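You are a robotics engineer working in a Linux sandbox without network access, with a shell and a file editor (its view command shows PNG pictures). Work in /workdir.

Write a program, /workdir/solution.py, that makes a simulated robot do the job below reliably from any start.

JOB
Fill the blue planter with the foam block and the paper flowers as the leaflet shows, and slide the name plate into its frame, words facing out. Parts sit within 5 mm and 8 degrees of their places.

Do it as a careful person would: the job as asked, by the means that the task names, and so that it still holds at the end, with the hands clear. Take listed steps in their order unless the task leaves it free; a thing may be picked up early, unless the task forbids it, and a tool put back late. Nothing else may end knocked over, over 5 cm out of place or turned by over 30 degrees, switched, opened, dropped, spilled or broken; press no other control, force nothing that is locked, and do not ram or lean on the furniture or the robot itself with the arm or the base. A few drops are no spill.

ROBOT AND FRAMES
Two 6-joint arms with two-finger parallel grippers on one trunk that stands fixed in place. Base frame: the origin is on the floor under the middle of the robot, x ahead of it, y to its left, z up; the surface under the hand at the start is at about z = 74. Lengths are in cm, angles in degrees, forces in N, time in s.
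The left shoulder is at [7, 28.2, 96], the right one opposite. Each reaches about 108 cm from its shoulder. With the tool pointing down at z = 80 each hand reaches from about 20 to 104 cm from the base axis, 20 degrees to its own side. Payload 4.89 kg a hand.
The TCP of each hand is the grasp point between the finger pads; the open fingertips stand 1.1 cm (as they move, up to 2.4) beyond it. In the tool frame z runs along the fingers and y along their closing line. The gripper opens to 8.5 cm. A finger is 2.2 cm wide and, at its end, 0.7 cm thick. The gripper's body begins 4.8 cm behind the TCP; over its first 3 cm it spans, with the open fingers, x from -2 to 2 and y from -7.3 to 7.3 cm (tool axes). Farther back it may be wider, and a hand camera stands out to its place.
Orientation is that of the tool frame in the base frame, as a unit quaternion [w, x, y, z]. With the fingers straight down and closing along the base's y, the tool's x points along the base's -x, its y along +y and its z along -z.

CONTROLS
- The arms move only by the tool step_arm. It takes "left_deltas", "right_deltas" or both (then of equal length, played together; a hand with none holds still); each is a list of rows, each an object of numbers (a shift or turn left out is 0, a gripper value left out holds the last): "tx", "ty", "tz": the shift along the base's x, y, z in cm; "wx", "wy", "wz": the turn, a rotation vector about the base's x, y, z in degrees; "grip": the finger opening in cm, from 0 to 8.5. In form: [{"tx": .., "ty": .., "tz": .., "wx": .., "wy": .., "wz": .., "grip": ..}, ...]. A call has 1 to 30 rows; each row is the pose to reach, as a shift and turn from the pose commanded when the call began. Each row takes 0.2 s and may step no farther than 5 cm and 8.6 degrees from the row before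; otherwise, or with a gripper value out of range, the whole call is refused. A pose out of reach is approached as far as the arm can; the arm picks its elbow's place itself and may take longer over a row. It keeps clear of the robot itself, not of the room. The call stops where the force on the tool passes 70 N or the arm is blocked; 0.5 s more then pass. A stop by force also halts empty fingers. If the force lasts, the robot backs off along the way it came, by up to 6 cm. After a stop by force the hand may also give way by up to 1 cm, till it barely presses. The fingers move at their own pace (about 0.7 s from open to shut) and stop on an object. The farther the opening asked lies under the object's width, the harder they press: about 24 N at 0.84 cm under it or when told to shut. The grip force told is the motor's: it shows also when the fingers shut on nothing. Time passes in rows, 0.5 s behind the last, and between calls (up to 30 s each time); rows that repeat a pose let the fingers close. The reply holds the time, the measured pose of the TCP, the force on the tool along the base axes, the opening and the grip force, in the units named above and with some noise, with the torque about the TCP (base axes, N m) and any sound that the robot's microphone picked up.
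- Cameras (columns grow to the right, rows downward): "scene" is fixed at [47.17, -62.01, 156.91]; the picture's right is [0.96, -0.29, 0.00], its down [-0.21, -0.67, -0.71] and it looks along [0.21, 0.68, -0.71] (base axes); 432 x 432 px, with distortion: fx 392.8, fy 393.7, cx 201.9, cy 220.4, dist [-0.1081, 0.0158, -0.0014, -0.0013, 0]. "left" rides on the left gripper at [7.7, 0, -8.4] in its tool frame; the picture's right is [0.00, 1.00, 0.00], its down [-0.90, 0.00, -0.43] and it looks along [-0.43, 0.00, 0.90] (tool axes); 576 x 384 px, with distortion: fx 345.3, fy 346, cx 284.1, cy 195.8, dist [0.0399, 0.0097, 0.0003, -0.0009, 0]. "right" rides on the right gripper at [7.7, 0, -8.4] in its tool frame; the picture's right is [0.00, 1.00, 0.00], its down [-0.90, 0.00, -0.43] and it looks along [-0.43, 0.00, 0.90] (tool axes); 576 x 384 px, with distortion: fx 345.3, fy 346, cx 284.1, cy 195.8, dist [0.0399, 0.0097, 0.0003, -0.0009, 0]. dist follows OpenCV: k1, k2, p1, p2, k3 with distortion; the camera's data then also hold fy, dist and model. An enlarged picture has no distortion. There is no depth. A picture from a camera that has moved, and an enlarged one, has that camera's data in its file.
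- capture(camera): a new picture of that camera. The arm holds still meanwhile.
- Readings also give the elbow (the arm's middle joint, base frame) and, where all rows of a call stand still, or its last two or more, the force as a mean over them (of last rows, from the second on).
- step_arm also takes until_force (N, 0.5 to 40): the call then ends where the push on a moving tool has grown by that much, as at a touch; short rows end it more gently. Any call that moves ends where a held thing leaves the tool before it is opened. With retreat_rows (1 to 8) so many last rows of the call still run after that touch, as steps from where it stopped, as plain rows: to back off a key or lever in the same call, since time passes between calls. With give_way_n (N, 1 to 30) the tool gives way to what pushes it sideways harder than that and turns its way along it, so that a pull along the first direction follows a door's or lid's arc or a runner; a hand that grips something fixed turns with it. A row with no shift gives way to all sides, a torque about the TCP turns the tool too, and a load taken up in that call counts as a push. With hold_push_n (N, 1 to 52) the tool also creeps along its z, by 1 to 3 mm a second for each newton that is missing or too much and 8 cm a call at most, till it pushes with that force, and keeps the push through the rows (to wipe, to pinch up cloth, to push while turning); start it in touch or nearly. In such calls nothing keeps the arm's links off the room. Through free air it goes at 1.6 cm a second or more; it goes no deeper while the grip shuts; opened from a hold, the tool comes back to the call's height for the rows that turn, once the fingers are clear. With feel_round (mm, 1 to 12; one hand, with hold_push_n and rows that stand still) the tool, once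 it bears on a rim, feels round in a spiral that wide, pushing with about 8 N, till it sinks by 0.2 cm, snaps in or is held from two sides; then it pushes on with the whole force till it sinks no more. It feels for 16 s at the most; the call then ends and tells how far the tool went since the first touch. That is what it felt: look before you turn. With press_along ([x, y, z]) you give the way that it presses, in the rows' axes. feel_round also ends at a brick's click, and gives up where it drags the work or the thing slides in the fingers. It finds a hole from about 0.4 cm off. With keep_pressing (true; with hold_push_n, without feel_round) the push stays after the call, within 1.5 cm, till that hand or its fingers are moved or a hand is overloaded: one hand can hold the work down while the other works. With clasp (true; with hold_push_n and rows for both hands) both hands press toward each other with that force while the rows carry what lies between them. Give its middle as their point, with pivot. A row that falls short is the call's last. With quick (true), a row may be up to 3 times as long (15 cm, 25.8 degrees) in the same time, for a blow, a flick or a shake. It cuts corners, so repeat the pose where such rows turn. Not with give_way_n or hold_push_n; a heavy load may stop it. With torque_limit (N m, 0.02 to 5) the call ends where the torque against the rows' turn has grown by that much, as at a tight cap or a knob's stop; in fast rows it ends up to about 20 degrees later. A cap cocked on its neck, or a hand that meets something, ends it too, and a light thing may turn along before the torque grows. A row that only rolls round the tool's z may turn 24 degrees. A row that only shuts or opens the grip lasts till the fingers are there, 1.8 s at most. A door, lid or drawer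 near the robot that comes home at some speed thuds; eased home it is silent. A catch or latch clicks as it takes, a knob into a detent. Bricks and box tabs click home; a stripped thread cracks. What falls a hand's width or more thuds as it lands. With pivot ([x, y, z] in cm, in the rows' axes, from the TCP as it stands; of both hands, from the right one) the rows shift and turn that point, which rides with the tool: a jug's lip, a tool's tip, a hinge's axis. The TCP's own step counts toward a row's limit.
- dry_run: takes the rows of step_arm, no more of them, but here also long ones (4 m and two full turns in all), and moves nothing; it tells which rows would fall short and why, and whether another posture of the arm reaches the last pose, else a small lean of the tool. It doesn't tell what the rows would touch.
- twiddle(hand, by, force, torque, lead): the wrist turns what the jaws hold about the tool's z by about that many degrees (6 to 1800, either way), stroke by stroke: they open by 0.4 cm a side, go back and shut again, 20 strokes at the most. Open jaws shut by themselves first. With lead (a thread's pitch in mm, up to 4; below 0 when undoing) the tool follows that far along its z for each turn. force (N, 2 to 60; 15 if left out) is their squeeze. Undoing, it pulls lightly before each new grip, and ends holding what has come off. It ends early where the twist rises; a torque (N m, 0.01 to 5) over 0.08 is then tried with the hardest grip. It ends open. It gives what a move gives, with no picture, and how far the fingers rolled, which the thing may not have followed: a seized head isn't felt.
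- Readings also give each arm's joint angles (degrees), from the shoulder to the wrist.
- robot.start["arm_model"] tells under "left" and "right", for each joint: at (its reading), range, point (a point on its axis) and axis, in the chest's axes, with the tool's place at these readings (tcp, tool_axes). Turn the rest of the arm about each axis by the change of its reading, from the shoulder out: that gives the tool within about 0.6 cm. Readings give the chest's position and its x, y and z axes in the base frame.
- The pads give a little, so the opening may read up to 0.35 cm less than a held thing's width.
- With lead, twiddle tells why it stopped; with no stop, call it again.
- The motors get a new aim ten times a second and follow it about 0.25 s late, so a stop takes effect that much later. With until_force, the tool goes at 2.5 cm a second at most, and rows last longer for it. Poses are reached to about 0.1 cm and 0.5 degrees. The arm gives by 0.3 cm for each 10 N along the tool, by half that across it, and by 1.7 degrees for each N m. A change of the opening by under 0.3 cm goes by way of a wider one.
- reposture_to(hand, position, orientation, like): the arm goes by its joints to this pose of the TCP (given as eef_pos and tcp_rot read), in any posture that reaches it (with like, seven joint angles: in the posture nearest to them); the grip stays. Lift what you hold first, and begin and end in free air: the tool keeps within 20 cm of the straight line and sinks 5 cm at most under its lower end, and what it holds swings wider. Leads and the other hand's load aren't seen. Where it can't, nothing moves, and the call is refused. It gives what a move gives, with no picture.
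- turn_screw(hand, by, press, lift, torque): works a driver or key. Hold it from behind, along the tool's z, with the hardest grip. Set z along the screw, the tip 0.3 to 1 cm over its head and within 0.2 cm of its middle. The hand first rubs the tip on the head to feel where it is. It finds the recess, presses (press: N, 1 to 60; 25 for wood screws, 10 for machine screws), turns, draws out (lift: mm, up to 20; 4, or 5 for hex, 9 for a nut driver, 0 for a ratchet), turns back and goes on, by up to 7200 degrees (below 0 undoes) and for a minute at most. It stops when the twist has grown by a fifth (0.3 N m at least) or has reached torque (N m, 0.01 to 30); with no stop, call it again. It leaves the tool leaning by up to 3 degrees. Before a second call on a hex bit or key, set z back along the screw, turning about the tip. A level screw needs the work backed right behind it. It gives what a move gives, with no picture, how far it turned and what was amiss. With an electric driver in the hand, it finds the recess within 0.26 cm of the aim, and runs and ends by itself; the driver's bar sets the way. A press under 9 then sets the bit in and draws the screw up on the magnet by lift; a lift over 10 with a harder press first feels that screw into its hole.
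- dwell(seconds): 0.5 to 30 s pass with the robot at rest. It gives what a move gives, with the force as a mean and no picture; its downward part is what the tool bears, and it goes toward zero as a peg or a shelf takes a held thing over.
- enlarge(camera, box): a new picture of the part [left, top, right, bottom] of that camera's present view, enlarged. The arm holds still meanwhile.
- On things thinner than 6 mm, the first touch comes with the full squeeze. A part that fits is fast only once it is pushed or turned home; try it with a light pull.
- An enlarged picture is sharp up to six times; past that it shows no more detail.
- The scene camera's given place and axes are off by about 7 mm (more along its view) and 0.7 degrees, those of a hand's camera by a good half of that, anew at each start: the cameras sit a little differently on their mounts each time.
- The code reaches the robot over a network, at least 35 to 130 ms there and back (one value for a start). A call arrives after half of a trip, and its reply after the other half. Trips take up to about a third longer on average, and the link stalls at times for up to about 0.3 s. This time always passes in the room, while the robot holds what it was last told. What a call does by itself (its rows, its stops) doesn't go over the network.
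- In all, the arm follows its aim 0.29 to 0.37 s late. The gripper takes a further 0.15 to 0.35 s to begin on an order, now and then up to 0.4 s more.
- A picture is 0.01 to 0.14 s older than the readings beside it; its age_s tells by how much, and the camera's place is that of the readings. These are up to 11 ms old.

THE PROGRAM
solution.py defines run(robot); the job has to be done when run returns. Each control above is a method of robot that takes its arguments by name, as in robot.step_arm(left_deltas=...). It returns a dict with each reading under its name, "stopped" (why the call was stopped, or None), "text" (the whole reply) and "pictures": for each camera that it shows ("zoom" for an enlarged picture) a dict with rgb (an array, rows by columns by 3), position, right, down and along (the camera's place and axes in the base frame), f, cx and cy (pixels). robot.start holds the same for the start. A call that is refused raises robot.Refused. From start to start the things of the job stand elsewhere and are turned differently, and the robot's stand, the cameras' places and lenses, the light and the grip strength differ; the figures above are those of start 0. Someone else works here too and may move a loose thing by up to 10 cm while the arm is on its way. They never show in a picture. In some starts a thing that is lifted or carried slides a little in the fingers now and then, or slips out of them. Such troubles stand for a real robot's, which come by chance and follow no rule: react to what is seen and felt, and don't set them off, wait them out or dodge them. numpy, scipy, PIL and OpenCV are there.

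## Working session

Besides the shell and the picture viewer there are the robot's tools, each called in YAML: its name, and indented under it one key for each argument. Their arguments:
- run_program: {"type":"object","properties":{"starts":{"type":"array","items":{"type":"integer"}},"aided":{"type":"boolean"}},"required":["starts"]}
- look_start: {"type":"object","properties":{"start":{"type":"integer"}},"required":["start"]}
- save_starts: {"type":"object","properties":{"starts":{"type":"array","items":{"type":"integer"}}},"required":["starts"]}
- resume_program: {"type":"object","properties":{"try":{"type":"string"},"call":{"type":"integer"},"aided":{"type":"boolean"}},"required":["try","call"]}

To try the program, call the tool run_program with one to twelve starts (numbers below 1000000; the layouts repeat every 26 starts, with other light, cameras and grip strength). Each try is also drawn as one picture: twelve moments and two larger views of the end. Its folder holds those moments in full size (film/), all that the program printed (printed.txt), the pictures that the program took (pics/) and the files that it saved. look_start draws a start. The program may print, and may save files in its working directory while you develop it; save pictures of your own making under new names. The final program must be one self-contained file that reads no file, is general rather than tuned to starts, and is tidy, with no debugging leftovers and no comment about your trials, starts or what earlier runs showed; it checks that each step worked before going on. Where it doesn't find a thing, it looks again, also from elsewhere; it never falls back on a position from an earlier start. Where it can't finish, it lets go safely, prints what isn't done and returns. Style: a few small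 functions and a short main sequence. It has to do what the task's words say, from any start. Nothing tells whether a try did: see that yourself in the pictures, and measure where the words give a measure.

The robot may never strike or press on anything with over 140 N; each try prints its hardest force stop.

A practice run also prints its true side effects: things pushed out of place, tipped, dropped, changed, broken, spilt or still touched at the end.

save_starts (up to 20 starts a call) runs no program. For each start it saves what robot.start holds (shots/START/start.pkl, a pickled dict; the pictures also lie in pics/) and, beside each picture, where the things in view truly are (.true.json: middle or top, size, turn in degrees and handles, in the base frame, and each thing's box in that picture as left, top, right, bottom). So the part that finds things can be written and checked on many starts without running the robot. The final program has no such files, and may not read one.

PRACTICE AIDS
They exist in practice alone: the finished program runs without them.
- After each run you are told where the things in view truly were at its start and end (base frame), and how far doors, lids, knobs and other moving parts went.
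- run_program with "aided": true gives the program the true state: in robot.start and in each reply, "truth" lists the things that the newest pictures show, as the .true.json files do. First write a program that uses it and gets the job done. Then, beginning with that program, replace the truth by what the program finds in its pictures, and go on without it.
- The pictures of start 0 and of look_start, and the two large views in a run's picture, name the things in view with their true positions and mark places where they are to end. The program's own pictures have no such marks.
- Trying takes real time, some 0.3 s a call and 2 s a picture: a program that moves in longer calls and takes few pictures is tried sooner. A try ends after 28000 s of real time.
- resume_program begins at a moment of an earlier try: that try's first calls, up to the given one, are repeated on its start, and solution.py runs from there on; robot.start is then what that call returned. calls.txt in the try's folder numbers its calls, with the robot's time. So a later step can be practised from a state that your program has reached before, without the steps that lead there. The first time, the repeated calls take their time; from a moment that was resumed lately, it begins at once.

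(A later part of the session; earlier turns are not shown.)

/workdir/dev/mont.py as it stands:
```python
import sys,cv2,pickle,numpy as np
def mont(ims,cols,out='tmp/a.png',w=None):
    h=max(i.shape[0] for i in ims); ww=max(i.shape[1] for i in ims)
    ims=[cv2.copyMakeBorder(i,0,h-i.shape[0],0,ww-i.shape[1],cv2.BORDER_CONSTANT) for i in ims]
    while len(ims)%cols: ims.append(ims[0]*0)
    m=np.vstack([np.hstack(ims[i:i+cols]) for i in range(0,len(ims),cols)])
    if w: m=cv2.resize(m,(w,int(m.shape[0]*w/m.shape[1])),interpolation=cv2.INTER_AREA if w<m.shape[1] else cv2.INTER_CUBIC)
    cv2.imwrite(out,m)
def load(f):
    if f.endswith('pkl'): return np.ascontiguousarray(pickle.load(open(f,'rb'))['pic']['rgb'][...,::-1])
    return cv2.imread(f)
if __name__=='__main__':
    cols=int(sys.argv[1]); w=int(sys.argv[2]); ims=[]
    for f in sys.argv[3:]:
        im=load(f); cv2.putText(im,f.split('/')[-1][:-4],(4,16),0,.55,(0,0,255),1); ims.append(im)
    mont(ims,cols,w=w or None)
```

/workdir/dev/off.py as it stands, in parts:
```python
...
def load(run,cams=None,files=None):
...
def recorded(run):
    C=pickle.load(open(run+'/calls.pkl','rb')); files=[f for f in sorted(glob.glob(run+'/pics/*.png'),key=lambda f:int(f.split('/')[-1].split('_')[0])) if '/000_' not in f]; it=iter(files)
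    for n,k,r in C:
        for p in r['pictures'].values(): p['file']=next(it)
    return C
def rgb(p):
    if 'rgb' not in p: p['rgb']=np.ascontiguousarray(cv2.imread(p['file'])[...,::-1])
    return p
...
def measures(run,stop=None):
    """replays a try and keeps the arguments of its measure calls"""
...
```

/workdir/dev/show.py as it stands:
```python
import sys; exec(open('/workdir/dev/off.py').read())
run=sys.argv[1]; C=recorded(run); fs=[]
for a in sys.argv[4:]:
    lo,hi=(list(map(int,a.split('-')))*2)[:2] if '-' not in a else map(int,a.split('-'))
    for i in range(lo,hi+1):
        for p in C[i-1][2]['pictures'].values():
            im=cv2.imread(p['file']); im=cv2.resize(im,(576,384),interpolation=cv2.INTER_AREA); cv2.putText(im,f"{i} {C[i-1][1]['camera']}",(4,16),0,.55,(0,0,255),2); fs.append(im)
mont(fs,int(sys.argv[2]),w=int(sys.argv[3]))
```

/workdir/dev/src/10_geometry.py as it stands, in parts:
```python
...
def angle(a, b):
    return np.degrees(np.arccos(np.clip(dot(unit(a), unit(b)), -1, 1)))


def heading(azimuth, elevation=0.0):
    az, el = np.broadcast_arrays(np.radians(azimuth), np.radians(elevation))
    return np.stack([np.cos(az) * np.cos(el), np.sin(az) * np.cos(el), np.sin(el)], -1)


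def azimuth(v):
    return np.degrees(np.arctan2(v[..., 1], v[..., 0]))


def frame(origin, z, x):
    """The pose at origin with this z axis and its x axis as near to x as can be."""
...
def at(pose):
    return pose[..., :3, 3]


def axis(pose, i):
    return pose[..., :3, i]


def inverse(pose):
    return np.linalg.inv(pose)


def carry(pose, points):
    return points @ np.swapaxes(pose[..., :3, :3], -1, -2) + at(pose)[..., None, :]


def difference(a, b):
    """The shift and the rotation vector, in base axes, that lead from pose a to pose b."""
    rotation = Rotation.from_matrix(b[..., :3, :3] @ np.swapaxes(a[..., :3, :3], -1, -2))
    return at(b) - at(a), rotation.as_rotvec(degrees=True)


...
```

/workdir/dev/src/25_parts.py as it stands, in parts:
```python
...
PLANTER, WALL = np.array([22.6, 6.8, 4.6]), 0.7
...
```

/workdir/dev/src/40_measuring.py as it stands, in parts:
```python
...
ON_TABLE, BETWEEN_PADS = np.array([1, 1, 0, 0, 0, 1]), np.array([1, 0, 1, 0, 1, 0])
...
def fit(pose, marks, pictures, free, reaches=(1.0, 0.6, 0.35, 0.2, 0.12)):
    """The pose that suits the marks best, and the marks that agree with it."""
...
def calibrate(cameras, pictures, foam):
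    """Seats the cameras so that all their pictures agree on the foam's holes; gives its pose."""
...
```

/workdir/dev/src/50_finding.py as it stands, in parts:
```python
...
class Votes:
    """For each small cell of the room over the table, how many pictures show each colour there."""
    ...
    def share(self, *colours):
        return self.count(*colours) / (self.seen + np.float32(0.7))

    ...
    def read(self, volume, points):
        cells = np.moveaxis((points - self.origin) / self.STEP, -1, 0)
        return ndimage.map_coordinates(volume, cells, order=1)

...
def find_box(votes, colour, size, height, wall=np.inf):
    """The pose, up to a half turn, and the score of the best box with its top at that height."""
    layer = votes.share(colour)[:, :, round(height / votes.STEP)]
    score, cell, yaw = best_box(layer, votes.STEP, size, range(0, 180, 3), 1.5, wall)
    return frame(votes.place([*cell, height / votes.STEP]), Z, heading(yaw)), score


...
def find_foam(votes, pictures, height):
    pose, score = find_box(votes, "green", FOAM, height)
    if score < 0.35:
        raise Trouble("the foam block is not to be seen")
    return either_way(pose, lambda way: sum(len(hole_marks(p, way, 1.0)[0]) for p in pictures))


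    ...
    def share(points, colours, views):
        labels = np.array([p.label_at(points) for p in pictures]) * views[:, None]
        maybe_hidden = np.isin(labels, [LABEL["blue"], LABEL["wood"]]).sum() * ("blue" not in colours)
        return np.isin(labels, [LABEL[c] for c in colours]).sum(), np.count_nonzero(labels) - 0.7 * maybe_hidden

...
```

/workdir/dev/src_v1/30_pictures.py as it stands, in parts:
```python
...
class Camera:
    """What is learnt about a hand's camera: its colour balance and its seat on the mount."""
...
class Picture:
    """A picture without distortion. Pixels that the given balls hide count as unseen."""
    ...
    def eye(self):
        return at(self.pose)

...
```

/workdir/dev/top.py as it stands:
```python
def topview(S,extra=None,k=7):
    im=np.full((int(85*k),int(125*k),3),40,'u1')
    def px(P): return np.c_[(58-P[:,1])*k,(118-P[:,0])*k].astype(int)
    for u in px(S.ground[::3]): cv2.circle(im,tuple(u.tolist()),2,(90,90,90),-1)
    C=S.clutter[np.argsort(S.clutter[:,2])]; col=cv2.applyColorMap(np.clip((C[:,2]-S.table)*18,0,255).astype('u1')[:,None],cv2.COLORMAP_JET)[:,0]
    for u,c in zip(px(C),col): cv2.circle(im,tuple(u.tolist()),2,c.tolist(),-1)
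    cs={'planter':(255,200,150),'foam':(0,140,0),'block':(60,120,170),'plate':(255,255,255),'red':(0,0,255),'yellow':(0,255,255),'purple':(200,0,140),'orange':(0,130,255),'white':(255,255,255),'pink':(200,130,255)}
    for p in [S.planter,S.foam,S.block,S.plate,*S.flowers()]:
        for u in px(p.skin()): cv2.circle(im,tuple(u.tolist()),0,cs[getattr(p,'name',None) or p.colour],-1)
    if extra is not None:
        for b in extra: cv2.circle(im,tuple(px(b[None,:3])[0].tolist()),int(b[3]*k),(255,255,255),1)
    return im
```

```bash
cd /workdir; sed -n 1,62p runs/015_start64/log.txt | cut -c1-170
```

```text
[48] calibrated [66, 74] 0.01 [59.13 -6.75 79.17]
[48] scene 73.97 planter [77.05 -9.08 78.57] -38.6 foam [59.13 -6.75 79.17] []
[48] loose red tulip [59.7 14.3 75.1] yellow tulip [69.8 11.3 80.2] purple tulip [80.8 15.4 75.1] orange tulip [84.2 22.9 75.1] pink daisy [ 86.2 -29.1  75.2] white daisy
[48] undone ['name plate', 'foam block', 'red tulip', 'yellow tulip', 'purple tulip', 'orange tulip', 'white daisy', 'pink daisy', 'white daisy']
[53] measure plate 94 moved [-0.04 -0.13 -0.09  0.    0.   -0.66] at [ 56.86 -24.51  78.98]
[53] pick plate right 1.77 tool z [ 0.  0. -1.] grasp [0.   0.   1.08] [ 0.  0. -1.]
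[61] gap 0.29 [ 0.01 -0.01 -0.03]
[67] measure planter 159 moved [-0.01  0.04  0.    0.    0.   -0.07] at [77.07 -9.05 78.57]
[68] measure plate 62 moved [-0.16 -0.    0.28  0.   -0.35  0.  ] at [ 72.78 -14.13  87.05]
[71] ease True 24 [0.03 0.01 0.01] [0.5, 0.7, 0.4]
[75] measure planter 155 moved [0.24 0.1  0.   0.   0.   0.55] at [77.32 -9.12 78.57]
[76] measure plate 116 moved [-0.16  0.    0.17  0.   -0.21  0.  ] at [ 74.96 -11.86  79.94]
[76] pick foam right 1.38 tool z [ 0.  0. -1.] grasp [0.   0.   0.74] [ 0.  0. -1.]
[81] measure foam 12 moved [-0.02 -0.    0.    0.    0.    0.01] at [59.13 -6.73 79.17]
[85] gap 5.21 [-0.03 -0.03  0.04]
[91] measure planter 72 moved [ 0.02 -0.03  0.    0.    0.   -0.29] at [77.32 -9.16 78.57]
[92] measure foam 12 moved [-0.31  0.    0.07 -0.    0.28  0.  ] at [ 72.03 -15.3   89.07]
[95] ease True 28 [ 0.03 -0.02 -0.05] [0.6, 0.4, -0.7]
[99] measure planter 78 moved [ 0.47  0.27  0.    0.    0.   -0.25] at [77.86 -9.24 78.57]
[100] measure foam 42 moved [0.06 0.04 0.06 0.11 0.09 0.29] at [77.93 -9.24 80.03]
[100] pick red tulip right 1.58 tool z [-0.09  0.42 -0.9 ] grasp [2.02 0.   5.66] [-0.86  0.   -0.52]
[105] measure red tulip 41 moved [ 0.    0.01 -0.04  0.09  0.    0.  ] at [57.92 23.09 74.21]
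[109] gap 0.61 [ 0.06  0.06 -0.01]
[116] measure planter 164 moved [-0.   -0.05  0.    0.    0.   -0.14] at [77.83 -9.27 78.57]
[116] measure red tulip 62 moved [ 0.13 -0.01  0.12 -0.1  -0.37  0.  ] at [68.   -8.7  82.31]
[116] measure foam 20 moved [-0.01  0.02  0.   -0.   -0.    0.  ] at [77.9  -9.27 80.03]
[119] ease True 13 [-0.05  0.01 -0.01] [-0.7, 0.4, -0.1]
[126] measure red tulip 34 moved [-0.   -0.   -0.12 -0.87  0.6  -0.  ] at [72.38 -3.2  76.72]
[126] pick yellow tulip right -0.33 tool z [ 0.51  0.76 -0.41] grasp [1.59 0.   5.41] [-0.86  0.   -0.52]
[132] measure yellow tulip 48 moved [-0.   -0.01 -0.11 -0.11  0.   -0.  ] at [72.93 18.13 85.39]
[136] gap 0.61 [ 0.04 -0.    0.05]
[143] measure planter 58 moved [-0.02  0.04  0.    0.    0.    0.29] at [77.84 -9.23 78.57]
[143] measure yellow tulip 41 moved [-0.03 -0.    0.05  0.1  -0.02 -0.  ] at [ 72.51 -11.96  82.39]
[143] measure foam 20 moved [-0.04 -0.06  0.    0.   -0.   -0.  ] at [77.85 -9.25 80.03]
[146] ease True 13 [-0.04  0.04  0.09] [0.0, 0.7, 0.7]
[156] measure yellow tulip 12 moved [ 0.    0.    0.13 -0.68 -1.33  0.  ] at [76.53 -6.55 76.96]
[156] TROUBLE the yellow tulip does not stand in its hole
[190] measure red tulip 68 moved [-0.   -0.   -0.04 -1.33  0.85  0.  ] at [72.3  -3.18 76.73]
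[190] measure yellow tulip 46 moved [ 0.   -0.   -0.05 -0.53 -1.27  0.  ] at [76.52 -6.55 76.72]
[190] measure purple tulip 0 moved [0. 0. 0. 0. 0. 0.] at [80.74 -9.92 76.77]
[190] measure orange tulip 5 moved [-0.02  0.23  0.39 21.09 -3.65 -0.87] at [ 85.16 -13.42  77.16]
[190] measure white daisy 0 moved [0. 0. 0. 0. 0. 0.] at [72.79 -6.9  76.77]
[190] measure pink daisy 0 moved [0. 0. 0. 0. 0. 0.] at [ 77.01 -10.27  76.77]
[190] measure white daisy 0 moved [  0.01   0.15  -2.88 -18.76  -3.74   0.86] at [ 81.34 -13.74  73.88]
[190] scene 73.97 planter [77.82 -9.25 78.57] -38.6 foam [77.82 -9.25 79.97] [0, 1]
[190] loose purple tulip [80.8 15.4 75.1] orange tulip [84.2 22.8 75.1] white daisy [ 59.1 -38.8  75.2] pink daisy [ 86.2 -29.1  75.2] white daisy [ 80.5 -37.2  75.2]
[194] measure plate 135 moved [-0.04  0.11 -0.06  0.    0.   -0.48] at [ 75.61 -11.96  79.71]
[194] undone ['purple tulip', 'orange tulip', 'white daisy', 'pink daisy', 'white daisy']
[194] pick orange tulip left -3.55 tool z [-0.01 -0.01 -1.  ] grasp [1.85 0.   4.98] [-1.    0.   -0.09]
[198] measure orange tulip 41 moved [ 0.    0.01 -0.09  0.21 -0.   -0.  ] at [82.73 31.76 74.21]
[202] gap 0.58 [0.01 0.01 0.06]
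[209] pick purple tulip left -0.17 tool z [-0.12 -0.5  -0.86] grasp [2.13 0.   3.58] [-0.91  0.    0.42]
[211] measure purple tulip 49 moved [ 0.   -0.02 -0.02  0.04 -0.    0.  ] at [82.8  24.15 74.22]
[215] gap 0.59 [ 0.01 -0.01 -0.01]
[222] pick purple tulip right -0.15 tool z [-0.5   0.18 -0.85] grasp [1.62 0.   5.53] [-0.79  0.   -0.62]
[227] measure purple tulip 48 moved [-0.   -0.03 -0.11  0.87  0.    0.  ] at [54.93 -9.97 74.49]
[231] gap 0.6 [-0.01  0.05 -0.04]
[239] measure planter 57 moved [ 0.04  0.04  0.    0.    0.   -0.04] at [77.88 -9.25 78.57]
[239] measure purple tulip 57 moved [-0.19 -0.02  0.07 -0.31 -0.54 -0.  ] at [ 76.91 -14.73  83.4 ]
[239] measure foam 16 moved [-0.06 -0.04  0.    0.    0.    0.  ] at [77.81 -9.25 79.97]
[242] ease True 13 [-0.    0.01  0.03] [0.5, 0.0, -0.7]
[252] measure purple tulip 33 moved [ 0.    0.    0.01  0.27 -0.97  0.  ] at [80.73 -9.92 76.78]
```

```bash
cd /workdir; sed -n 59,75p runs/015_start75/log.txt | cut -c1-160; cat dev/util.py; cat > tmp/d75.py <<'E'
exec(open('/workdir/dev/off.py').read()); exec(open('/workdir/dev/top.py').read())
np.set_printoptions(precision=2,suppress=True,linewidth=200)
run='runs/015_start75'
files=sorted(glob.glob(run+'/pics/*.png'),key=lambda f:int(f.split('/')[-1].split('_')[0])); files=[f for f in files if '/000_' not in f]
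ns=[int(l.split()[0]) for l in open(run+'/calls.txt') if 'capture' in l or 'enlarge' in l]
F=dict(zip(ns,files)); print(len(ns),len(files))
P,cams=load(run,files=files[:18])
foam=find_foam(Votes(P[:12],74.),P,5.2); foam,cn,rms=calibrate(list(cams.values()),P,foam); print(cn,rms,at(foam))
Q,_=load(run,cams,[F[n] for n in ns if 310<n<340])
pickle.dump((cams,Q),open('tmp/q75.pkl','wb'))
V=Votes(Q,73.99); pose,score=find_box(V,'blue',PLANTER,PLANTER[2],wall=WALL+.1); print(at(pose),azimuth(axis(pose,0)),score)
for p in (pose,frame([80.8,.69,78.59],Z,heading(-122.2))):
    q,rim=fit(p,rim_marks,Q,ON_TABLE); print(at(q),len(rim))
L=V.share('blue')[:,:,9]
ims=[cv2.resize((np.stack([L]*3,-1)[::-1,::-1][30:110,70:190]*255).astype('u1'),(576,384),interpolation=0)]+[q.rgb[...,::-1] for q in Q[1:6]]
mont(ims,3,w=1500)
E
python tmp/d75.py
```

```text
[233] pick white daisy right 0.97 tool z [ 0.22  0.07 -0.97] grasp [1.69 0.   4.14] [-0.91  0.   -0.41]
[238] measure white daisy 51 moved [ 0.    0.    0.08 -0.24  0.   -0.  ] at [102.04 -21.6   74.26]
[242] gap 0.6 [ 0.03  0.07 -0.04]
[249] measure planter 64 moved [-0.15 -0.05  0.    0.    0.    0.05] at [80.86  0.84 78.59]
[249] measure white daisy 42 moved [ 0.01  0.05  0.05 -0.13  1.77 -0.01] at [75.09  6.22 82.51]
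[249] measure foam 10 moved [ 0.12  0.02  0.   -0.   -0.    0.  ] at [80.81  0.82 80.05]
[252] ease True 9 [ 0.05 -0.12 -0.01] [-0.2, 0.9, -0.1]
[260] measure white daisy 36 moved [ 0.    0.    0.03 -1.37  0.59 -0.  ] at [82.59  6.08 76.88]
[260] pick pink daisy right 0.1 tool z [ 0.01  0.27 -0.96] grasp [1.59 0.   3.92] [-0.86  0.   -0.52]
[263] measure pink daisy 50 moved [ 0.   -0.03 -0.02 -0.14  0.    0.  ] at [ 69.33 -27.05  74.24]
[267] gap 0.6 [0.03 0.02 0.01]
[274] measure planter 73 moved [ 0.08  0.04  0.    0.    0.   -0.01] at [80.85  0.76 78.59]
[274] measure pink daisy 43 moved [ 0.02  0.01  0.07 -0.8   1.    0.  ] at [73.52  4.12 83.96]
[274] measure foam 8 moved [-0.06  0.01  0.   -0.   -0.    0.  ] at [80.85  0.78 80.05]
[277] ease True 8 [-0.01  0.02  0.02] [0.0, 0.3, -0.5]
[285] measure pink daisy 36 moved [-0.   -0.    0.01  0.15 -0.07  0.  ] at [79.75  1.47 76.86]
[285] pick white daisy right -0.03 tool z [-0.05  0.27 -0.96] grasp [1.59 0.   3.92] [-0.86  0.   -0.52]
import json,glob,cv2,numpy as np,pickle,re,os
np.set_printoptions(precision=2,suppress=True,linewidth=170)
def pic(f):
    p=json.load(open(f[:-4]+'.json')); p={k:(np.array(v) if isinstance(v,list) else v) for k,v in p.items()}
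    p['rgb']=np.ascontiguousarray(cv2.imread(f)[...,::-1]); return p
def truth(i):
    th={}
    for c in ['scene','left','right']:
        for t in json.load(open(f'/workdir/shots/{i%26}/pics/000_{c}.true.json'))['things']: th[(t['name'],tuple(t['centre']))]=t
    return list(th.values())
def tax(t):
    a,b=np.radians([t['yaw']-90,t['tilt']]); return np.array([np.cos(a)*np.sin(b),np.sin(a)*np.sin(b),np.cos(b)])
def rawproj(p,P):
    R=np.array([p['right'],p['down'],p['along']]); c=(np.atleast_2d(P)-p['position'])@R.T
    K=np.array([[p['f'],0,p['cx']],[0,p.get('fy',p['f']),p['cy']],[0,0,1.]])
    return cv2.projectPoints(c,np.zeros(3),np.zeros(3),K,np.array(p.get('dist',np.zeros(5)),float))[0][:,0]-.4
STARTS=[0,1,2,5,6,9,10,12,13,14,17,19]
1131 1131
[82, 68] 0.007966770209699185 [64.58  3.39 79.19]
[80.5   0.5  78.59] 57.00000000000001 0.16848016
[80.79  0.7  78.59] 233
[80.79  0.7  78.59] 233
```

View /workdir/tmp/a.png

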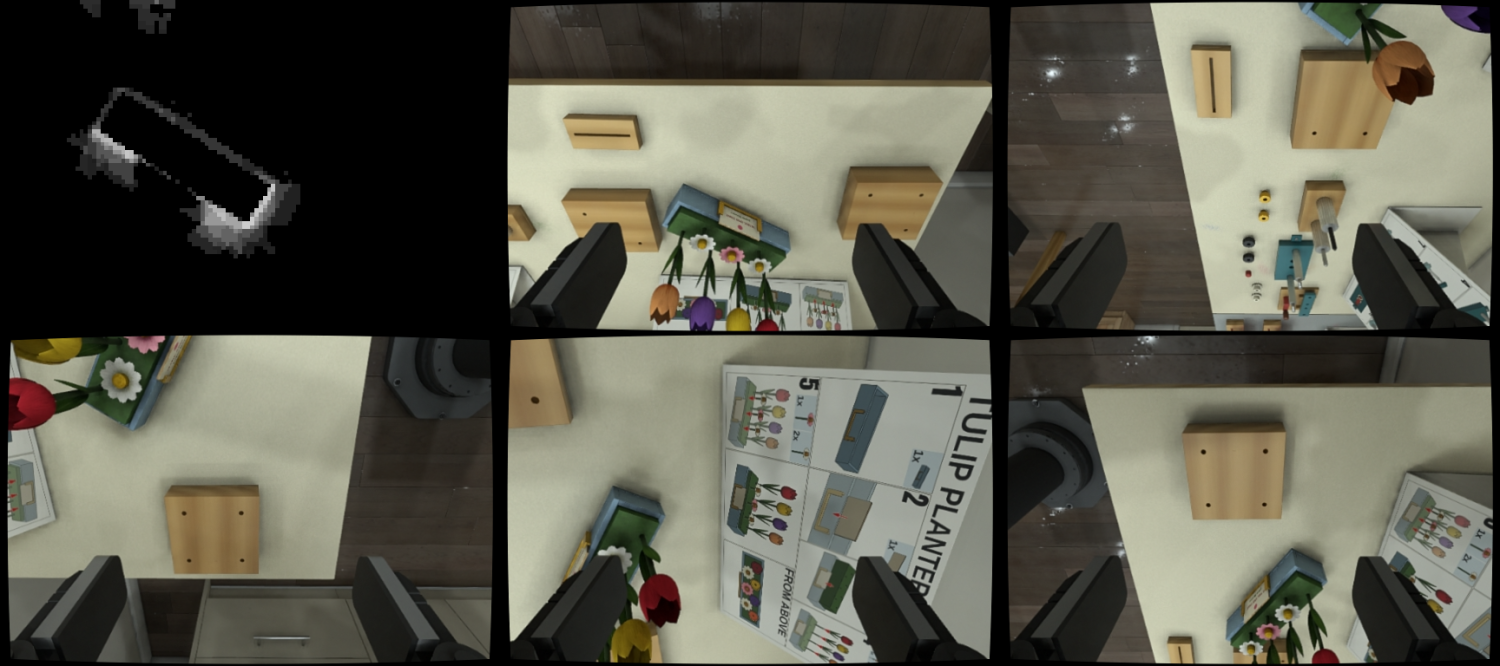

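```bash
cd /workdir; grep -v "measure white\|measure pink\|undone\|gap\|ease True" runs/015_start66/log.txt | cut -c1-190 | head -120
```

```text
[48] calibrated [62, 68] 0.012 [50.3  -7.71 79.18]
[48] scene 73.98 planter [68.33 -7.95 78.58] -104.2 foam [50.3  -7.71 79.18] []
[48] loose red tulip [74.6 17.2 75.1] yellow tulip [73.7 18.  76.7] purple tulip [41.4 -4.7 75.2] orange tulip [55.1  9.8 75.1] white daisy [ 65.1 -42.8  75.2] white daisy [ 77.6 -29.   75.2
[48] pick yellow tulip right -8.4 tool z [-0.   -0.04 -1.  ] grasp [ 1.45  0.   15.44] [-0.98  0.    0.17]
[53] measure yellow tulip 10 moved [ 0.    4.08  0.69 16.01  0.   -0.  ] at [67.98 25.17 77.83]
[53] TROUBLE the yellow tulip is no longer where it was
[85] scene 73.98 planter [68.36 -7.96 78.58] -104.1 foam [50.3  -7.7  79.17] []
[85] loose red tulip [74.6 17.2 75.1] yellow tulip [73.7 18.  76.7] purple tulip [41.3 -4.8 75.2] orange tulip [55.1  9.8 75.1] white daisy [ 77.6 -29.   75.2] white daisy [ 65.1 -42.8  75.2
[85] pick yellow tulip right -9.01 tool z [-0.23  0.19 -0.96] grasp [ 1.47  0.   15.83] [-1.    0.   -0.09]
[89] measure yellow tulip 13 moved [ 0.   -0.02  0.    0.3  -0.   -0.  ] at [71.77 26.67 78.02]
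[89] TROUBLE the yellow tulip is no longer where it was
[121] scene 73.98 planter [68.34 -7.97 78.58] -104.2 foam [50.29 -7.7  79.17] []
[121] loose red tulip [74.6 17.2 75.1] yellow tulip [73.7 18.  76.6] purple tulip [41.3 -4.7 75.2] orange tulip [55.1  9.8 75.1] white daisy [ 77.6 -29.   75.2] white daisy [ 65.1 -42.8  75.
[121] pick yellow tulip right -8.13 tool z [-0.06  0.22 -0.97] grasp [ 1.77  0.   15.85] [-1.    0.   -0.09]
[125] measure yellow tulip 11 moved [ 0.    0.39  0.21  1.95  0.   -0.  ] at [71.49 26.43 77.88]
[125] TROUBLE the yellow tulip is no longer where it was
[157] scene 73.98 planter [68.36 -7.97 78.58] -104.1 foam [50.29 -7.71 79.18] []
[157] loose red tulip [74.6 17.2 75.1] yellow tulip [73.7 18.  76.6] purple tulip [ 45.8 -10.9  87.5] orange tulip [55.1  9.8 75.1] white daisy [ 77.6 -29.   75.2] white daisy [ 65.1 -42.8  
[157] pick purple tulip right -2.72 tool z [ 0.07 -0.9  -0.43] grasp [1.83 0.   4.46] [-0.98  0.    0.17]
[162] measure purple tulip 3 moved [-0.    2.12  1.26 38.73  0.   -0.  ] at [ 49.39 -12.47  94.5 ]
[162] TROUBLE the purple tulip is no longer where it was
[194] scene 73.98 planter [68.35 -7.96 78.58] -104.1 foam [50.3  -7.7  79.17] []
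[194] loose red tulip [74.6 17.2 75.1] yellow tulip [73.7 18.  76.7] purple tulip [41.3 -4.8 75.2] orange tulip [55.1  9.9 75. ] white daisy [ 77.6 -29.   75.2] white daisy [ 65.1 -42.8  75.
[194] pick yellow tulip right -8.86 tool z [-0.   -0.03 -1.  ] grasp [ 1.45  0.   15.44] [-0.98  0.    0.17]
[198] measure yellow tulip 12 moved [-0.    4.    0.84 16.05 -0.    0.  ] at [68.01 25.   77.95]
[198] TROUBLE the yellow tulip is no longer where it was
[230] scene 73.98 planter [68.36 -7.95 78.58] -104.2 foam [50.3 -7.7 79.2] []
[230] loose red tulip [74.6 17.2 75.1] yellow tulip [73.7 18.  76.6] purple tulip [41.4 -4.8 75.2] orange tulip [55.1  9.8 75.1] white daisy [ 77.6 -29.   75.2] white daisy [ 65.1 -42.8  75.
[230] pick yellow tulip right -8.07 tool z [-0.06  0.22 -0.97] grasp [ 1.77  0.   15.85] [-1.    0.   -0.09]
[234] measure yellow tulip 12 moved [ 0.    3.77  0.61 14.64  0.   -0.  ] at [68.28 25.34 77.87]
[234] TROUBLE the yellow tulip is no longer where it was
[266] scene 73.98 planter [68.36 -7.96 78.58] -104.1 foam [50.29 -7.71 79.16] []
[266] loose red tulip [74.6 17.2 75.1] yellow tulip [73.7 18.  76.7] purple tulip [41.3 -4.8 75.3] orange tulip [55.1  9.8 75.1] white daisy [ 77.6 -28.9  75.2] white daisy [ 65.1 -42.8  75.
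[266] pick yellow tulip right -9.18 tool z [-0.23  0.18 -0.96] grasp [ 1.47  0.   15.83] [-1.    0.   -0.09]
[270] measure yellow tulip 14 moved [ 0.   -0.05 -0.06  0.31  0.    0.  ] at [71.77 26.72 78.04]
[281] pick red tulip left -3.84 tool z [-0.25  0.35 -0.9 ] grasp [ 1.85  0.   15.37] [-0.98  0.    0.17]
[285] measure red tulip 16 moved [ 0.   -0.01  0.03  0.01  0.    0.  ] at [71.9   8.69 74.23]
[287]   robot: stopped in row 10 (left hand): the force on the tool changed by as much as was asked; the commanded pose now lies on the row's line, as far along as the tool got ["stopped in 
[288]   robot: stopped in row 5 (left hand): the force on the tool changed by as much as was asked; the commanded pose now lies on the row's line, as far along as the tool got ["stopped in r
[290] TROUBLE the fingers did not get the red tulip
[322] scene 73.98 planter [68.35 -7.96 78.58] -104.2 foam [50.28 -7.69 79.18] []
[322] loose red tulip [74.6 17.2 75.1] yellow tulip [ 47.1 -45.1  75.2] purple tulip [41.4 -4.8 75.2] orange tulip [55.1  9.8 75.1] white daisy [ 65.1 -42.8  75.2] white daisy [ 77.6 -28.9  
[322] pick red tulip right -7.43 tool z [ 0.07  0.26 -0.96] grasp [ 1.75  0.   15.39] [-0.98  0.    0.17]
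[326] measure red tulip 17 moved [-0.    0.    0.07 -0.   -0.   -0.  ] at [72.01  8.72 74.23]
[343] measure plate 110 moved [ 0.09  0.27 -0.05  0.    0.   -0.12] at [ 53.28 -26.56  79.02]
[343] pick plate right 1.81 tool z [ 0.  0. -1.] grasp [0.   0.   1.08] [ 0.  0. -1.]
[350]   robot: stopped in row 11 (right hand): the held thing left the tool; the commanded pose is now the measured one ['stopped in row 11 (right hand): the held thing left the tool; the co
[350] TROUBLE the plate slipped out of the fingers
[381] scene 73.98 planter [68.36 -7.96 78.58] -104.2 foam [50.3  -7.71 79.18] []
[381] loose red tulip [ 85.3 -43.1  75.1] yellow tulip [ 47.1 -45.2  75.1] orange tulip [55.1  9.8 75.1] white daisy [ 77.6 -29.   75.2] white daisy [ 65.1 -42.8  75.2] pink daisy [ 57.8 -16
[387] measure plate 103 moved [ 0.06  0.22 -0.03  0.    0.   -0.17] at [ 53.22 -26.54  79.04]
[387] pick plate right 1.81 tool z [ 0.  0. -1.] grasp [0.   0.   1.08] [ 0.  0. -1.]
[398] measure planter 143 moved [-0.06 -0.02  0.    0.    0.    0.18] at [68.36 -7.89 78.58]
[399] measure plate 65 moved [ 0.3   0.   -0.   -0.   -0.46  0.  ] at [61.64 -6.44 86.74]
[402]   robot: stopped in row 18 (right hand): the force on the tool changed by as much as was asked; the commanded pose now lies on the row's line, as far along as the tool got ["stopped in
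[402] ease False 25 [-0.02 -0.24  1.75] [0.2, 0.4, 0.2]
[407] measure planter 174 moved [ 0.01  0.06  0.    0.    0.   -0.05] at [68.42 -7.92 78.58]
[408] measure plate 0 moved [ 0.  0.  0. -0.  0. -0.] at [61.85 -6.26 86.68]
[412] measure planter 170 moved [-0.01 -0.02  0.    0.    0.    0.1 ] at [68.4  -7.9  78.58]
[413] measure plate 0 moved [ 0.01  0.    0.01 -0.    0.12 -0.  ] at [61.93 -6.29 86.69]
[417] measure planter 141 moved [ 0.02  0.    0.    0.    0.   -0.  ] at [68.4  -7.92 78.58]
[418] measure plate 80 moved [-0.21 -0.    0.09 -0.    0.37 -0.  ] at [61.99 -6.07 86.88]
[425] measure planter 154 moved [0.04 0.04 0.   0.   0.   0.13] at [68.42 -7.98 78.58]
[426] measure plate 111 moved [-0.01  0.    0.09 -0.   -0.14 -0.  ] at [64.92 -7.11 79.86]
[426] pick foam right 1.19 tool z [ 0.  0. -1.] grasp [0.   0.   0.74] [ 0.  0. -1.]
[430] measure foam 14 moved [-0.04  0.    0.    0.    0.   -0.01] at [50.3  -7.67 79.18]
[439] measure planter 91 moved [-0.06 -0.    0.    0.    0.   -0.09] at [68.43 -7.92 78.58]
[440] measure foam 12 moved [ 0.69 -0.   -0.52  0.   -0.92 -0.  ] at [60.45 -6.85 88.35]
[447] measure planter 40 moved [-0.55  0.    0.    0.    0.    0.18] at [68.57 -7.39 78.58]
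[448] measure foam 4 moved [  0.42  -0.2    1.21 -35.24  -0.9    0.3 ] at [68.28 -7.75 81.19]
[448] TROUBLE the foam block does not sit in the planter
[480] measure red tulip 0 moved [-0.  0.  0.  0.  0.  0.] at [71.61 -0.48 76.78]
[480] measure yellow tulip 0 moved [  0.    -0.     3.41  -3.67 -22.82   0.  ] at [70.32 -5.73 80.18]
[480] measure purple tulip 6 moved [  0.1    0.    -3.13  -0.06 -26.08  -0.03] at [ 68.93 -10.95  73.65]
[480] measure orange tulip 8 moved [-0.    0.    1.24  0.16  1.49  0.  ] at [ 67.74 -16.21  78.01]
[480] scene 73.98 planter [68.41 -8.04 78.58] -103.8 foam [68.54 -7.75 80.71] []
[480] loose red tulip [ 85.3 -43.1  75. ] yellow tulip [ 47.1 -45.2  75.1] purple tulip [41.3 -4.8 75.2] orange tulip [55.1  9.8 75.1] white daisy [ 77.6 -29.   75.2] white daisy [ 65.1 -42.
[484] measure plate 135 moved [-0.03  0.11 -0.09  0.    0.    0.13] at [65.02 -7.17 79.69]
[484] pick foam right 3.82 tool z [ 0.  0. -1.] grasp [-6.3   0.    0.74] [ 0.  0. -1.]
[489] measure foam 2 moved [-0.15 -0.07  0.    0.    0.    5.46] at [68.51 -7.58 80.71]
[500] measure planter 58 moved [-0.02 -0.4   0.    0.    0.    1.89] at [68.03 -7.92 78.58]
[501] measure foam 8 moved [-0.04  0.    0.71 -0.   13.96  0.  ] at [60.84 -6.27 89.74]
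[504]   robot: stopped in row 29 (right hand): the force on the tool changed by as much as was asked; the commanded pose now lies on the row's line, as far along as the tool got ["stopped in
[504] ease False 29 [-0.07  0.05  0.65] [-0.5, -0.2, 1.6]
[509] measure planter 26 moved [-0.   -0.08  0.    0.    0.   -0.99] at [67.95 -7.91 78.58]
[510] measure foam 12 moved [ 0.07  0.    0.44 -0.   -3.98 -0.  ] at [60.12 -6.43 89.54]
[513]   robot: stopped in row 28 (right hand): the force on the tool changed by as much as was asked; the commanded pose now lies on the row's line, as far along as the tool got ["stopped in
[513] ease False 29 [0.08 0.03 0.61] [0.2, 0.1, 0.9]
[518] measure planter 51 moved [-0.05  0.17  0.    0.    0.   -0.71] at [68.13 -7.89 78.58]
[519] measure foam 14 moved [-0.21  0.    0.44  0.   -4.28  0.  ] at [60.19 -5.8  89.56]
[522]   robot: stopped in row 29 (right hand): the force on the tool changed by as much as was asked; the commanded pose now lies on the row's line, as far along as the tool got ["stopped in
[522] ease False 29 [-0.   -0.07  0.53] [0.1, -0.6, 0.2]
[527] measure planter 57 moved [ 0.32  0.02  0.    0.    0.   -0.09] at [68.08 -8.21 78.58]
[528] measure foam 14 moved [ 0.02  0.    0.02 -0.    0.01 -0.  ] at [60.41 -6.09 88.92]
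[531]   robot: stopped in row 29 (right hand): the force on the tool changed by as much as was asked; the commanded pose now lies on the row's line, as far along as the tool got ["stopped in
[531] ease False 29 [-0.1  -0.08  0.56] [0.5, -1.0, 0.2]
[536] measure planter 58 moved [ 0.27 -0.    0.    0.    0.   -0.1 ] at [68.01 -8.48 78.58]
[537] measure foam 14 moved [-0.01 -0.   -0.01  0.    0.04  0.  ] at [60.47 -6.41 89.07]
[540]   robot: stopped in row 29 (right hand): the force on the tool changed by as much as was asked; the commanded pose now lies on the row's line, as far along as the tool got ["stopped in
[540] ease False 29 [0.05 0.08 0.58] [-0.6, -0.7, 0.9]
[541] TROUBLE the foam does not go in
[543]   robot: stopped in row 12 (right hand): the force on the tool changed by as much as was asked; the commanded pose now lies on the row's line, as far along as the tool got ["stopped in
[578] measure red tulip 0 moved [ 0. -0.  0.  0.  0. -0.] at [71.32 -1.16 76.78]
[578] measure yellow tulip 0 moved [ 0. -0.  0.  0.  0. -0.] at [70.   -6.39 76.78]
[578] measure purple tulip 0 moved [ 0.  0.  0.  0.  0. -0.] at [ 68.67 -11.62  76.78]
[578] measure orange tulip 5 moved [-0.03 -0.02  1.79  2.03 -4.78 -0.05] at [ 67.38 -16.85  78.56]
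[578] scene 73.98 planter [68.07 -8.69 78.58] -104.2 foam [68.14 -8.26 80.32] []
[578] loose red tulip [ 85.3 -43.1  75.1] yellow tulip [ 47.1 -45.2  75.1] purple tulip [41.4 -4.8 75.3] orange tulip [55.1  9.8 75.1] white daisy [ 65.1 -42.8  75.2] white daisy [ 77.6 -28.
[582] measure plate 140 moved [-0.03  0.07 -0.08  0.    0.    0.04] at [64.65 -7.79 79.69]
[582] pick foam right 4.4 tool z [ 0.  0. -1.] grasp [6.3  0.   0.74] [ 0.  0. -1.]
[587] measure foam 3 moved [-0.31  0.13  0.    0.    0.   -0.7 ] at [68.34 -7.99 80.32]
[596] measure planter 73 moved [-0.03 -0.02  0.    0.    0.    0.31] at [68.06 -8.65 78.58]
[597] measure foam 2 moved [-0.51  0.   -0.05  0.    0.19  0.  ] at [60.17 -6.33 88.97]
[604] measure planter 100 moved [0.17 0.13 0.   0.   0.   0.08] at [68.15 -8.84 78.58]
[605] measure foam 42 moved [ 0.05  0.01 -0.02 -0.01 -0.1  -0.46] at [68.15 -8.89 79.96]
[605] pick red tulip right 0.69 tool z [-0.41  0.14 -0.9 ] grasp [2.02 0.   5.66] [-0.86  0.   -0.52]
[609] measure red tulip 56 moved [ 0.   -0.01 -0.    0.   -0.    0.  ] at [ 76.88 -40.05  74.22]
[619] measure planter 160 moved [-0.04 -0.    0.    0.    0.   -0.09] at [68.15 -8.8  78.58]
[619] measure red tulip 59 moved [ 0.12  0.05 -0.03  0.41  0.07 -0.  ] at [64.8   0.25 82.1 ]
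[619] measure foam 17 moved [ 0.07  0.02 -0.   -0.    0.    0.  ] at [68.15 -8.92 79.96]
```

```bash
cd /workdir; python dev/show.py runs/015_start66 4 1600 53 89 285 399 408 413 418 440 445-448 489 501
```

```text
(no output)
```

View /workdir/tmp/a.png

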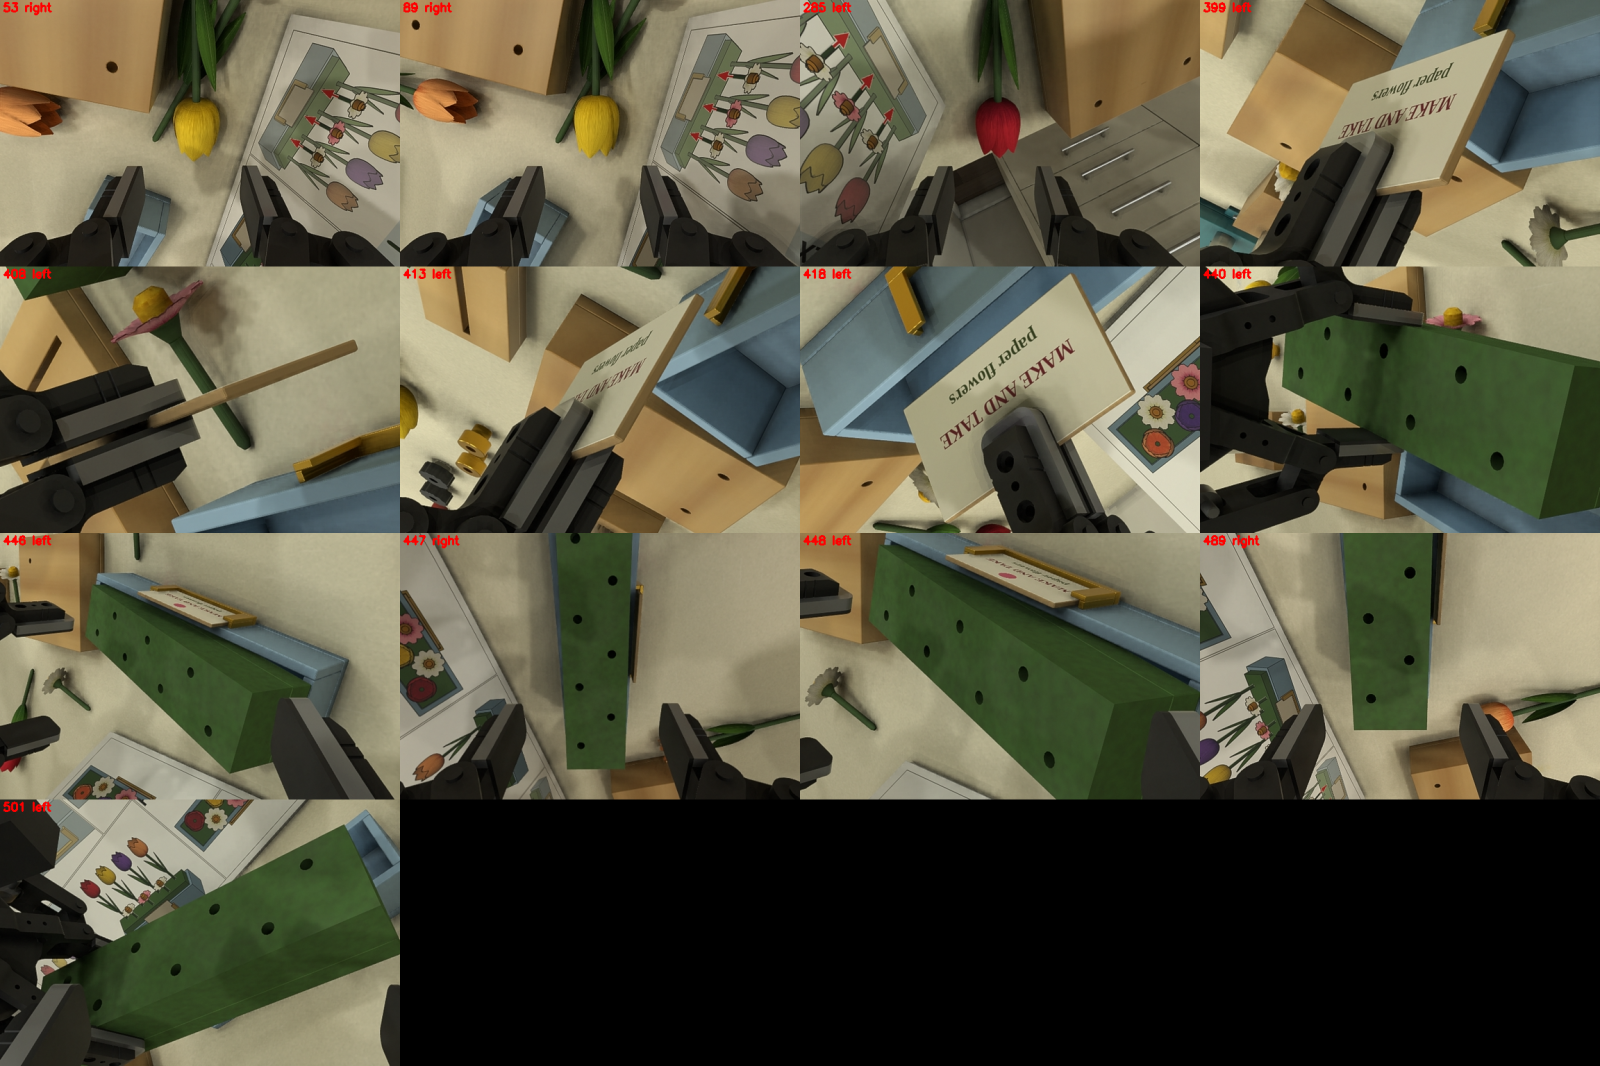

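```bash
cd /workdir; cat > tmp/inhand.py <<'E'
exec(open('/workdir/dev/off.py').read())
from multiprocessing import Pool
import copy
note=lambda *a:0
def f(run):
    stop=[int(l[1:l.index(']')]) for l in open(run+'/log.txt') if 'pick' in l and 'tulip' in l and 'grasp [2.0' in l or 'pick' in l and 'tulip' in l and 'grasp [1.76' in l]
    M=measures(run,min(stop+[610])+30); out=[]
    for e in M:
        out.append(dict(n=e['n'],name=e['name'],pose=e['pose'],after=e['after'],free=e['free'],ok=e['ok'],tool=e['tool'],pics=[dict(mount=p.mount,lens=p.lens,rgb=p.rgb,seen=p.seen,gains=p.camera.gains,seat=p.camera.seat) for p in e['pictures']] if len(e['pictures'])<5 else []))
    pickle.dump(out,open('tmp/m_'+run[5:]+'.pkl','wb'))
runs=[r for r in sorted(glob.glob('runs/015_start*')) if os.path.exists(r+'/calls.pkl')]
with Pool(2) as p: p.map(f,runs,1)
E
time python tmp/inhand.py; ls -la tmp/m_*
```

```text
ended 130 
ended 166 
ended 79 
ended 142 
ended 211 
ended 78 
-rw-r--r-- 1 agent agent 18599261 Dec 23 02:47 tmp/m_015_start64.pkl
-rw-r--r-- 1 agent agent 61118923 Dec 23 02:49 tmp/m_015_start66.pkl
-rw-r--r-- 1 agent agent 20370958 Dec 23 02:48 tmp/m_015_start69.pkl
-rw-r--r-- 1 agent agent  1772383 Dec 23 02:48 tmp/m_015_start71.pkl
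-rw-r--r-- 1 agent agent 20370877 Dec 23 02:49 tmp/m_015_start72.pkl
-rw-r--r-- 1 agent agent 23918337 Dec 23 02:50 tmp/m_015_start73.pkl
-rw-r--r-- 1 agent agent 20370948 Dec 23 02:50 tmp/m_015_start74.pkl
-rw-r--r-- 1 agent agent  2657570 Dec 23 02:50 tmp/m_015_start76.pkl
-rw-r--r-- 1 agent agent 23913415 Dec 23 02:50 tmp/m_015_start77.pkl
real	3m36.054s
user	6m41.630s
sys	0m2.128s
```

```bash
cd /workdir; cat > dev/m.py <<'E'
exec(open('/workdir/dev/off.py').read())
note=lambda *a:0
def M(run):
    out=pickle.load(open(f'/workdir/tmp/m_{run}.pkl','rb'))
    for e in out:
        e['pictures']=[]
        for d in e['pics']:
            p=Picture.__new__(Picture); p.camera=Camera(); p.camera.gains=d['gains']; p.camera.seat=d['seat']; p.mount=d['mount']; p.lens=d['lens']; p.rgb=d['rgb']; p.seen=d['seen']; e['pictures'].append(p)
    return out
def rel(a,b): return np.r_[difference(np.eye(4),inverse(a)@b)]
RUNS=[f.split('m_')[-1][:-4] for f in sorted(glob.glob('/workdir/tmp/m_*.pkl'))]
E
cat > tmp/t.py <<'E'
exec(open('/workdir/dev/m.py').read())
for run in RUNS:
    E=M(run)
    for a,e in zip(E[:-1],E[1:]):
        if e['name']=='foam' and (e['free']==BETWEEN_PADS).all():
            w,h=e['pictures'][0],a['pictures'][1]
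            v=carry(inverse(e['pose']),w.eye[None])[0]
            print(run,e['n'],'view az',round(azimuth(v)+90),'el',round(90-angle(v,Z)))
            for nm,P,fr in (('w',[w],BETWEEN_PADS),('h',[h],BETWEEN_PADS),('wh',[w,h],BETWEEN_PADS),('wh6',[w,h],np.ones(6))):
                q,ag=fit(e['pose'],hole_marks,P,fr); print('   ',nm,len(ag),rel(e['pose'],q))
E
python tmp/t.py
```

```text
015_start64 92 view az -76 el 16
    w 12 [-0.31  0.    0.07 -0.    0.28  0.  ]
    h 8 [ 0.02  0.   -0.07  0.   -0.56 -0.  ]
    wh 15 [-0.03  0.   -0.01 -0.    0.1   0.  ]
    wh6 20 [-0.03  0.07 -0.01 -0.09  0.09 -0.09]
015_start66 440 view az -79 el 34
    w 12 [ 0.69 -0.   -0.52  0.   -0.92 -0.  ]
    h 4 [ 0.   -0.   -0.16 -0.    0.23  0.  ]
    wh 11 [ 0.06  0.   -0.09  0.    0.16  0.  ]
    wh6 22 [ 0.08 -0.14 -0.07  0.05  0.2   0.08]
015_start66 501 view az 44 el 37
    w 8 [-0.04  0.    0.71 -0.   13.96  0.  ]
    h 2 [  0.39  -0.     3.37  -0.   -23.16   0.  ]
    wh 8 [-0.04 -0.    0.71 -0.   13.98 -0.  ]
    wh6 17 [ 0.21 -0.4   1.07  0.29 10.89 -3.53]
015_start66 510 view az 18 el 38
    w 12 [ 0.07  0.    0.44 -0.   -3.98 -0.  ]
    h 3 [ -0.12   0.     1.69  -0.   -23.82   0.  ]
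    wh 12 [ 0.06  0.    0.44 -0.   -3.85  0.  ]
    wh6 15 [ 0.09 -0.18  0.58  0.78 -5.11 -1.34]
015_start66 519 view az 43 el 37
    w 14 [-0.21  0.    0.44  0.   -4.28  0.  ]
    h 2 [-0.24 -0.    1.03 -0.   -0.    0.  ]
    wh 15 [-0.22 -0.    0.44  0.   -4.27 -0.  ]
    wh6 16 [-0.16 -0.07  0.51  0.33 -4.56 -0.32]
015_start66 528 view az 31 el 28
    w 14 [ 0.02  0.    0.02 -0.    0.01 -0.  ]
    h 2 [-0.01  0.    0.57 -0.    0.   -0.  ]
    wh 14 [0.02 0.   0.02 0.   0.01 0.  ]
    wh6 15 [ 0.06 -0.07  0.06  0.39 -0.13 -0.17]
015_start66 537 view az 44 el 37
    w 14 [-0.01 -0.   -0.01  0.    0.04  0.  ]
    h 2 [-0.01  0.    0.47  0.    0.   -0.  ]
    wh 15 [-0.01  0.   -0.01  0.    0.05 -0.  ]
    wh6 16 [ 0.03 -0.06  0.04  0.31 -0.2  -0.24]
015_start66 597 view az -45 el 38
    w 2 [-0.51  0.   -0.05  0.    0.19  0.  ]
    h 4 [ 0.21  0.    1.78 -0.   16.32  0.  ]
    wh 14 [ 0.32  0.    1.53 -0.   11.05  0.  ]
    wh6 4 [ 0.5   0.22 -0.11 -9.   -5.95 -3.22]
015_start69 103 view az -62 el 27
    w 10 [-0.2   0.   -0.05 -0.    0.08 -0.  ]
    h 7 [-0.12  0.   -0.11 -0.   -0.19 -0.  ]
    wh 17 [-0.13  0.   -0.09  0.    0.07  0.  ]
    wh6 20 [-0.12  0.06 -0.1   0.19 -0.01  0.11]
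015_start72 104 view az -81 el 33
    w 14 [-0.14  0.    0.02 -0.   -0.02 -0.  ]
    h 10 [ 0.    0.   -0.05 -0.   -0.45  0.  ]
    wh 24 [-0.01  0.   -0.07  0.   -0.25  0.  ]
    wh6 24 [-0.01  0.02 -0.07 -0.3  -0.26 -0.08]
015_start73 122 view az 79 el 35
    w 14 [ 0.13  0.    0.03 -0.   -0.12  0.  ]
    h 10 [ 0.1   0.    0.01 -0.    0.05  0.  ]
    wh 24 [ 0.1   0.    0.   -0.   -0.06  0.  ]
    wh6 24 [ 0.1   0.02 -0.    0.43 -0.04  0.03]
015_start74 119 view az 60 el 26
    w 10 [ 0.12  0.   -0.09 -0.   -0.14  0.  ]
    h 10 [ 0.08  0.   -0.16 -0.    0.   -0.  ]
    wh 19 [ 0.11  0.   -0.1  -0.   -0.22 -0.  ]
    wh6 20 [ 0.08  0.04 -0.13  0.28 -0.09  0.1 ]
015_start77 126 view az -83 el 24
    w 14 [ 0.3  -0.   -0.2  -0.   -0.07  0.  ]
    h 8 [-0.02 -0.   -0.06 -0.    0.47  0.  ]
    wh 20 [-0.01 -0.   -0.04 -0.    0.29  0.  ]
    wh6 22 [-0.02 -0.05 -0.04  0.19  0.31 -0.18]
```

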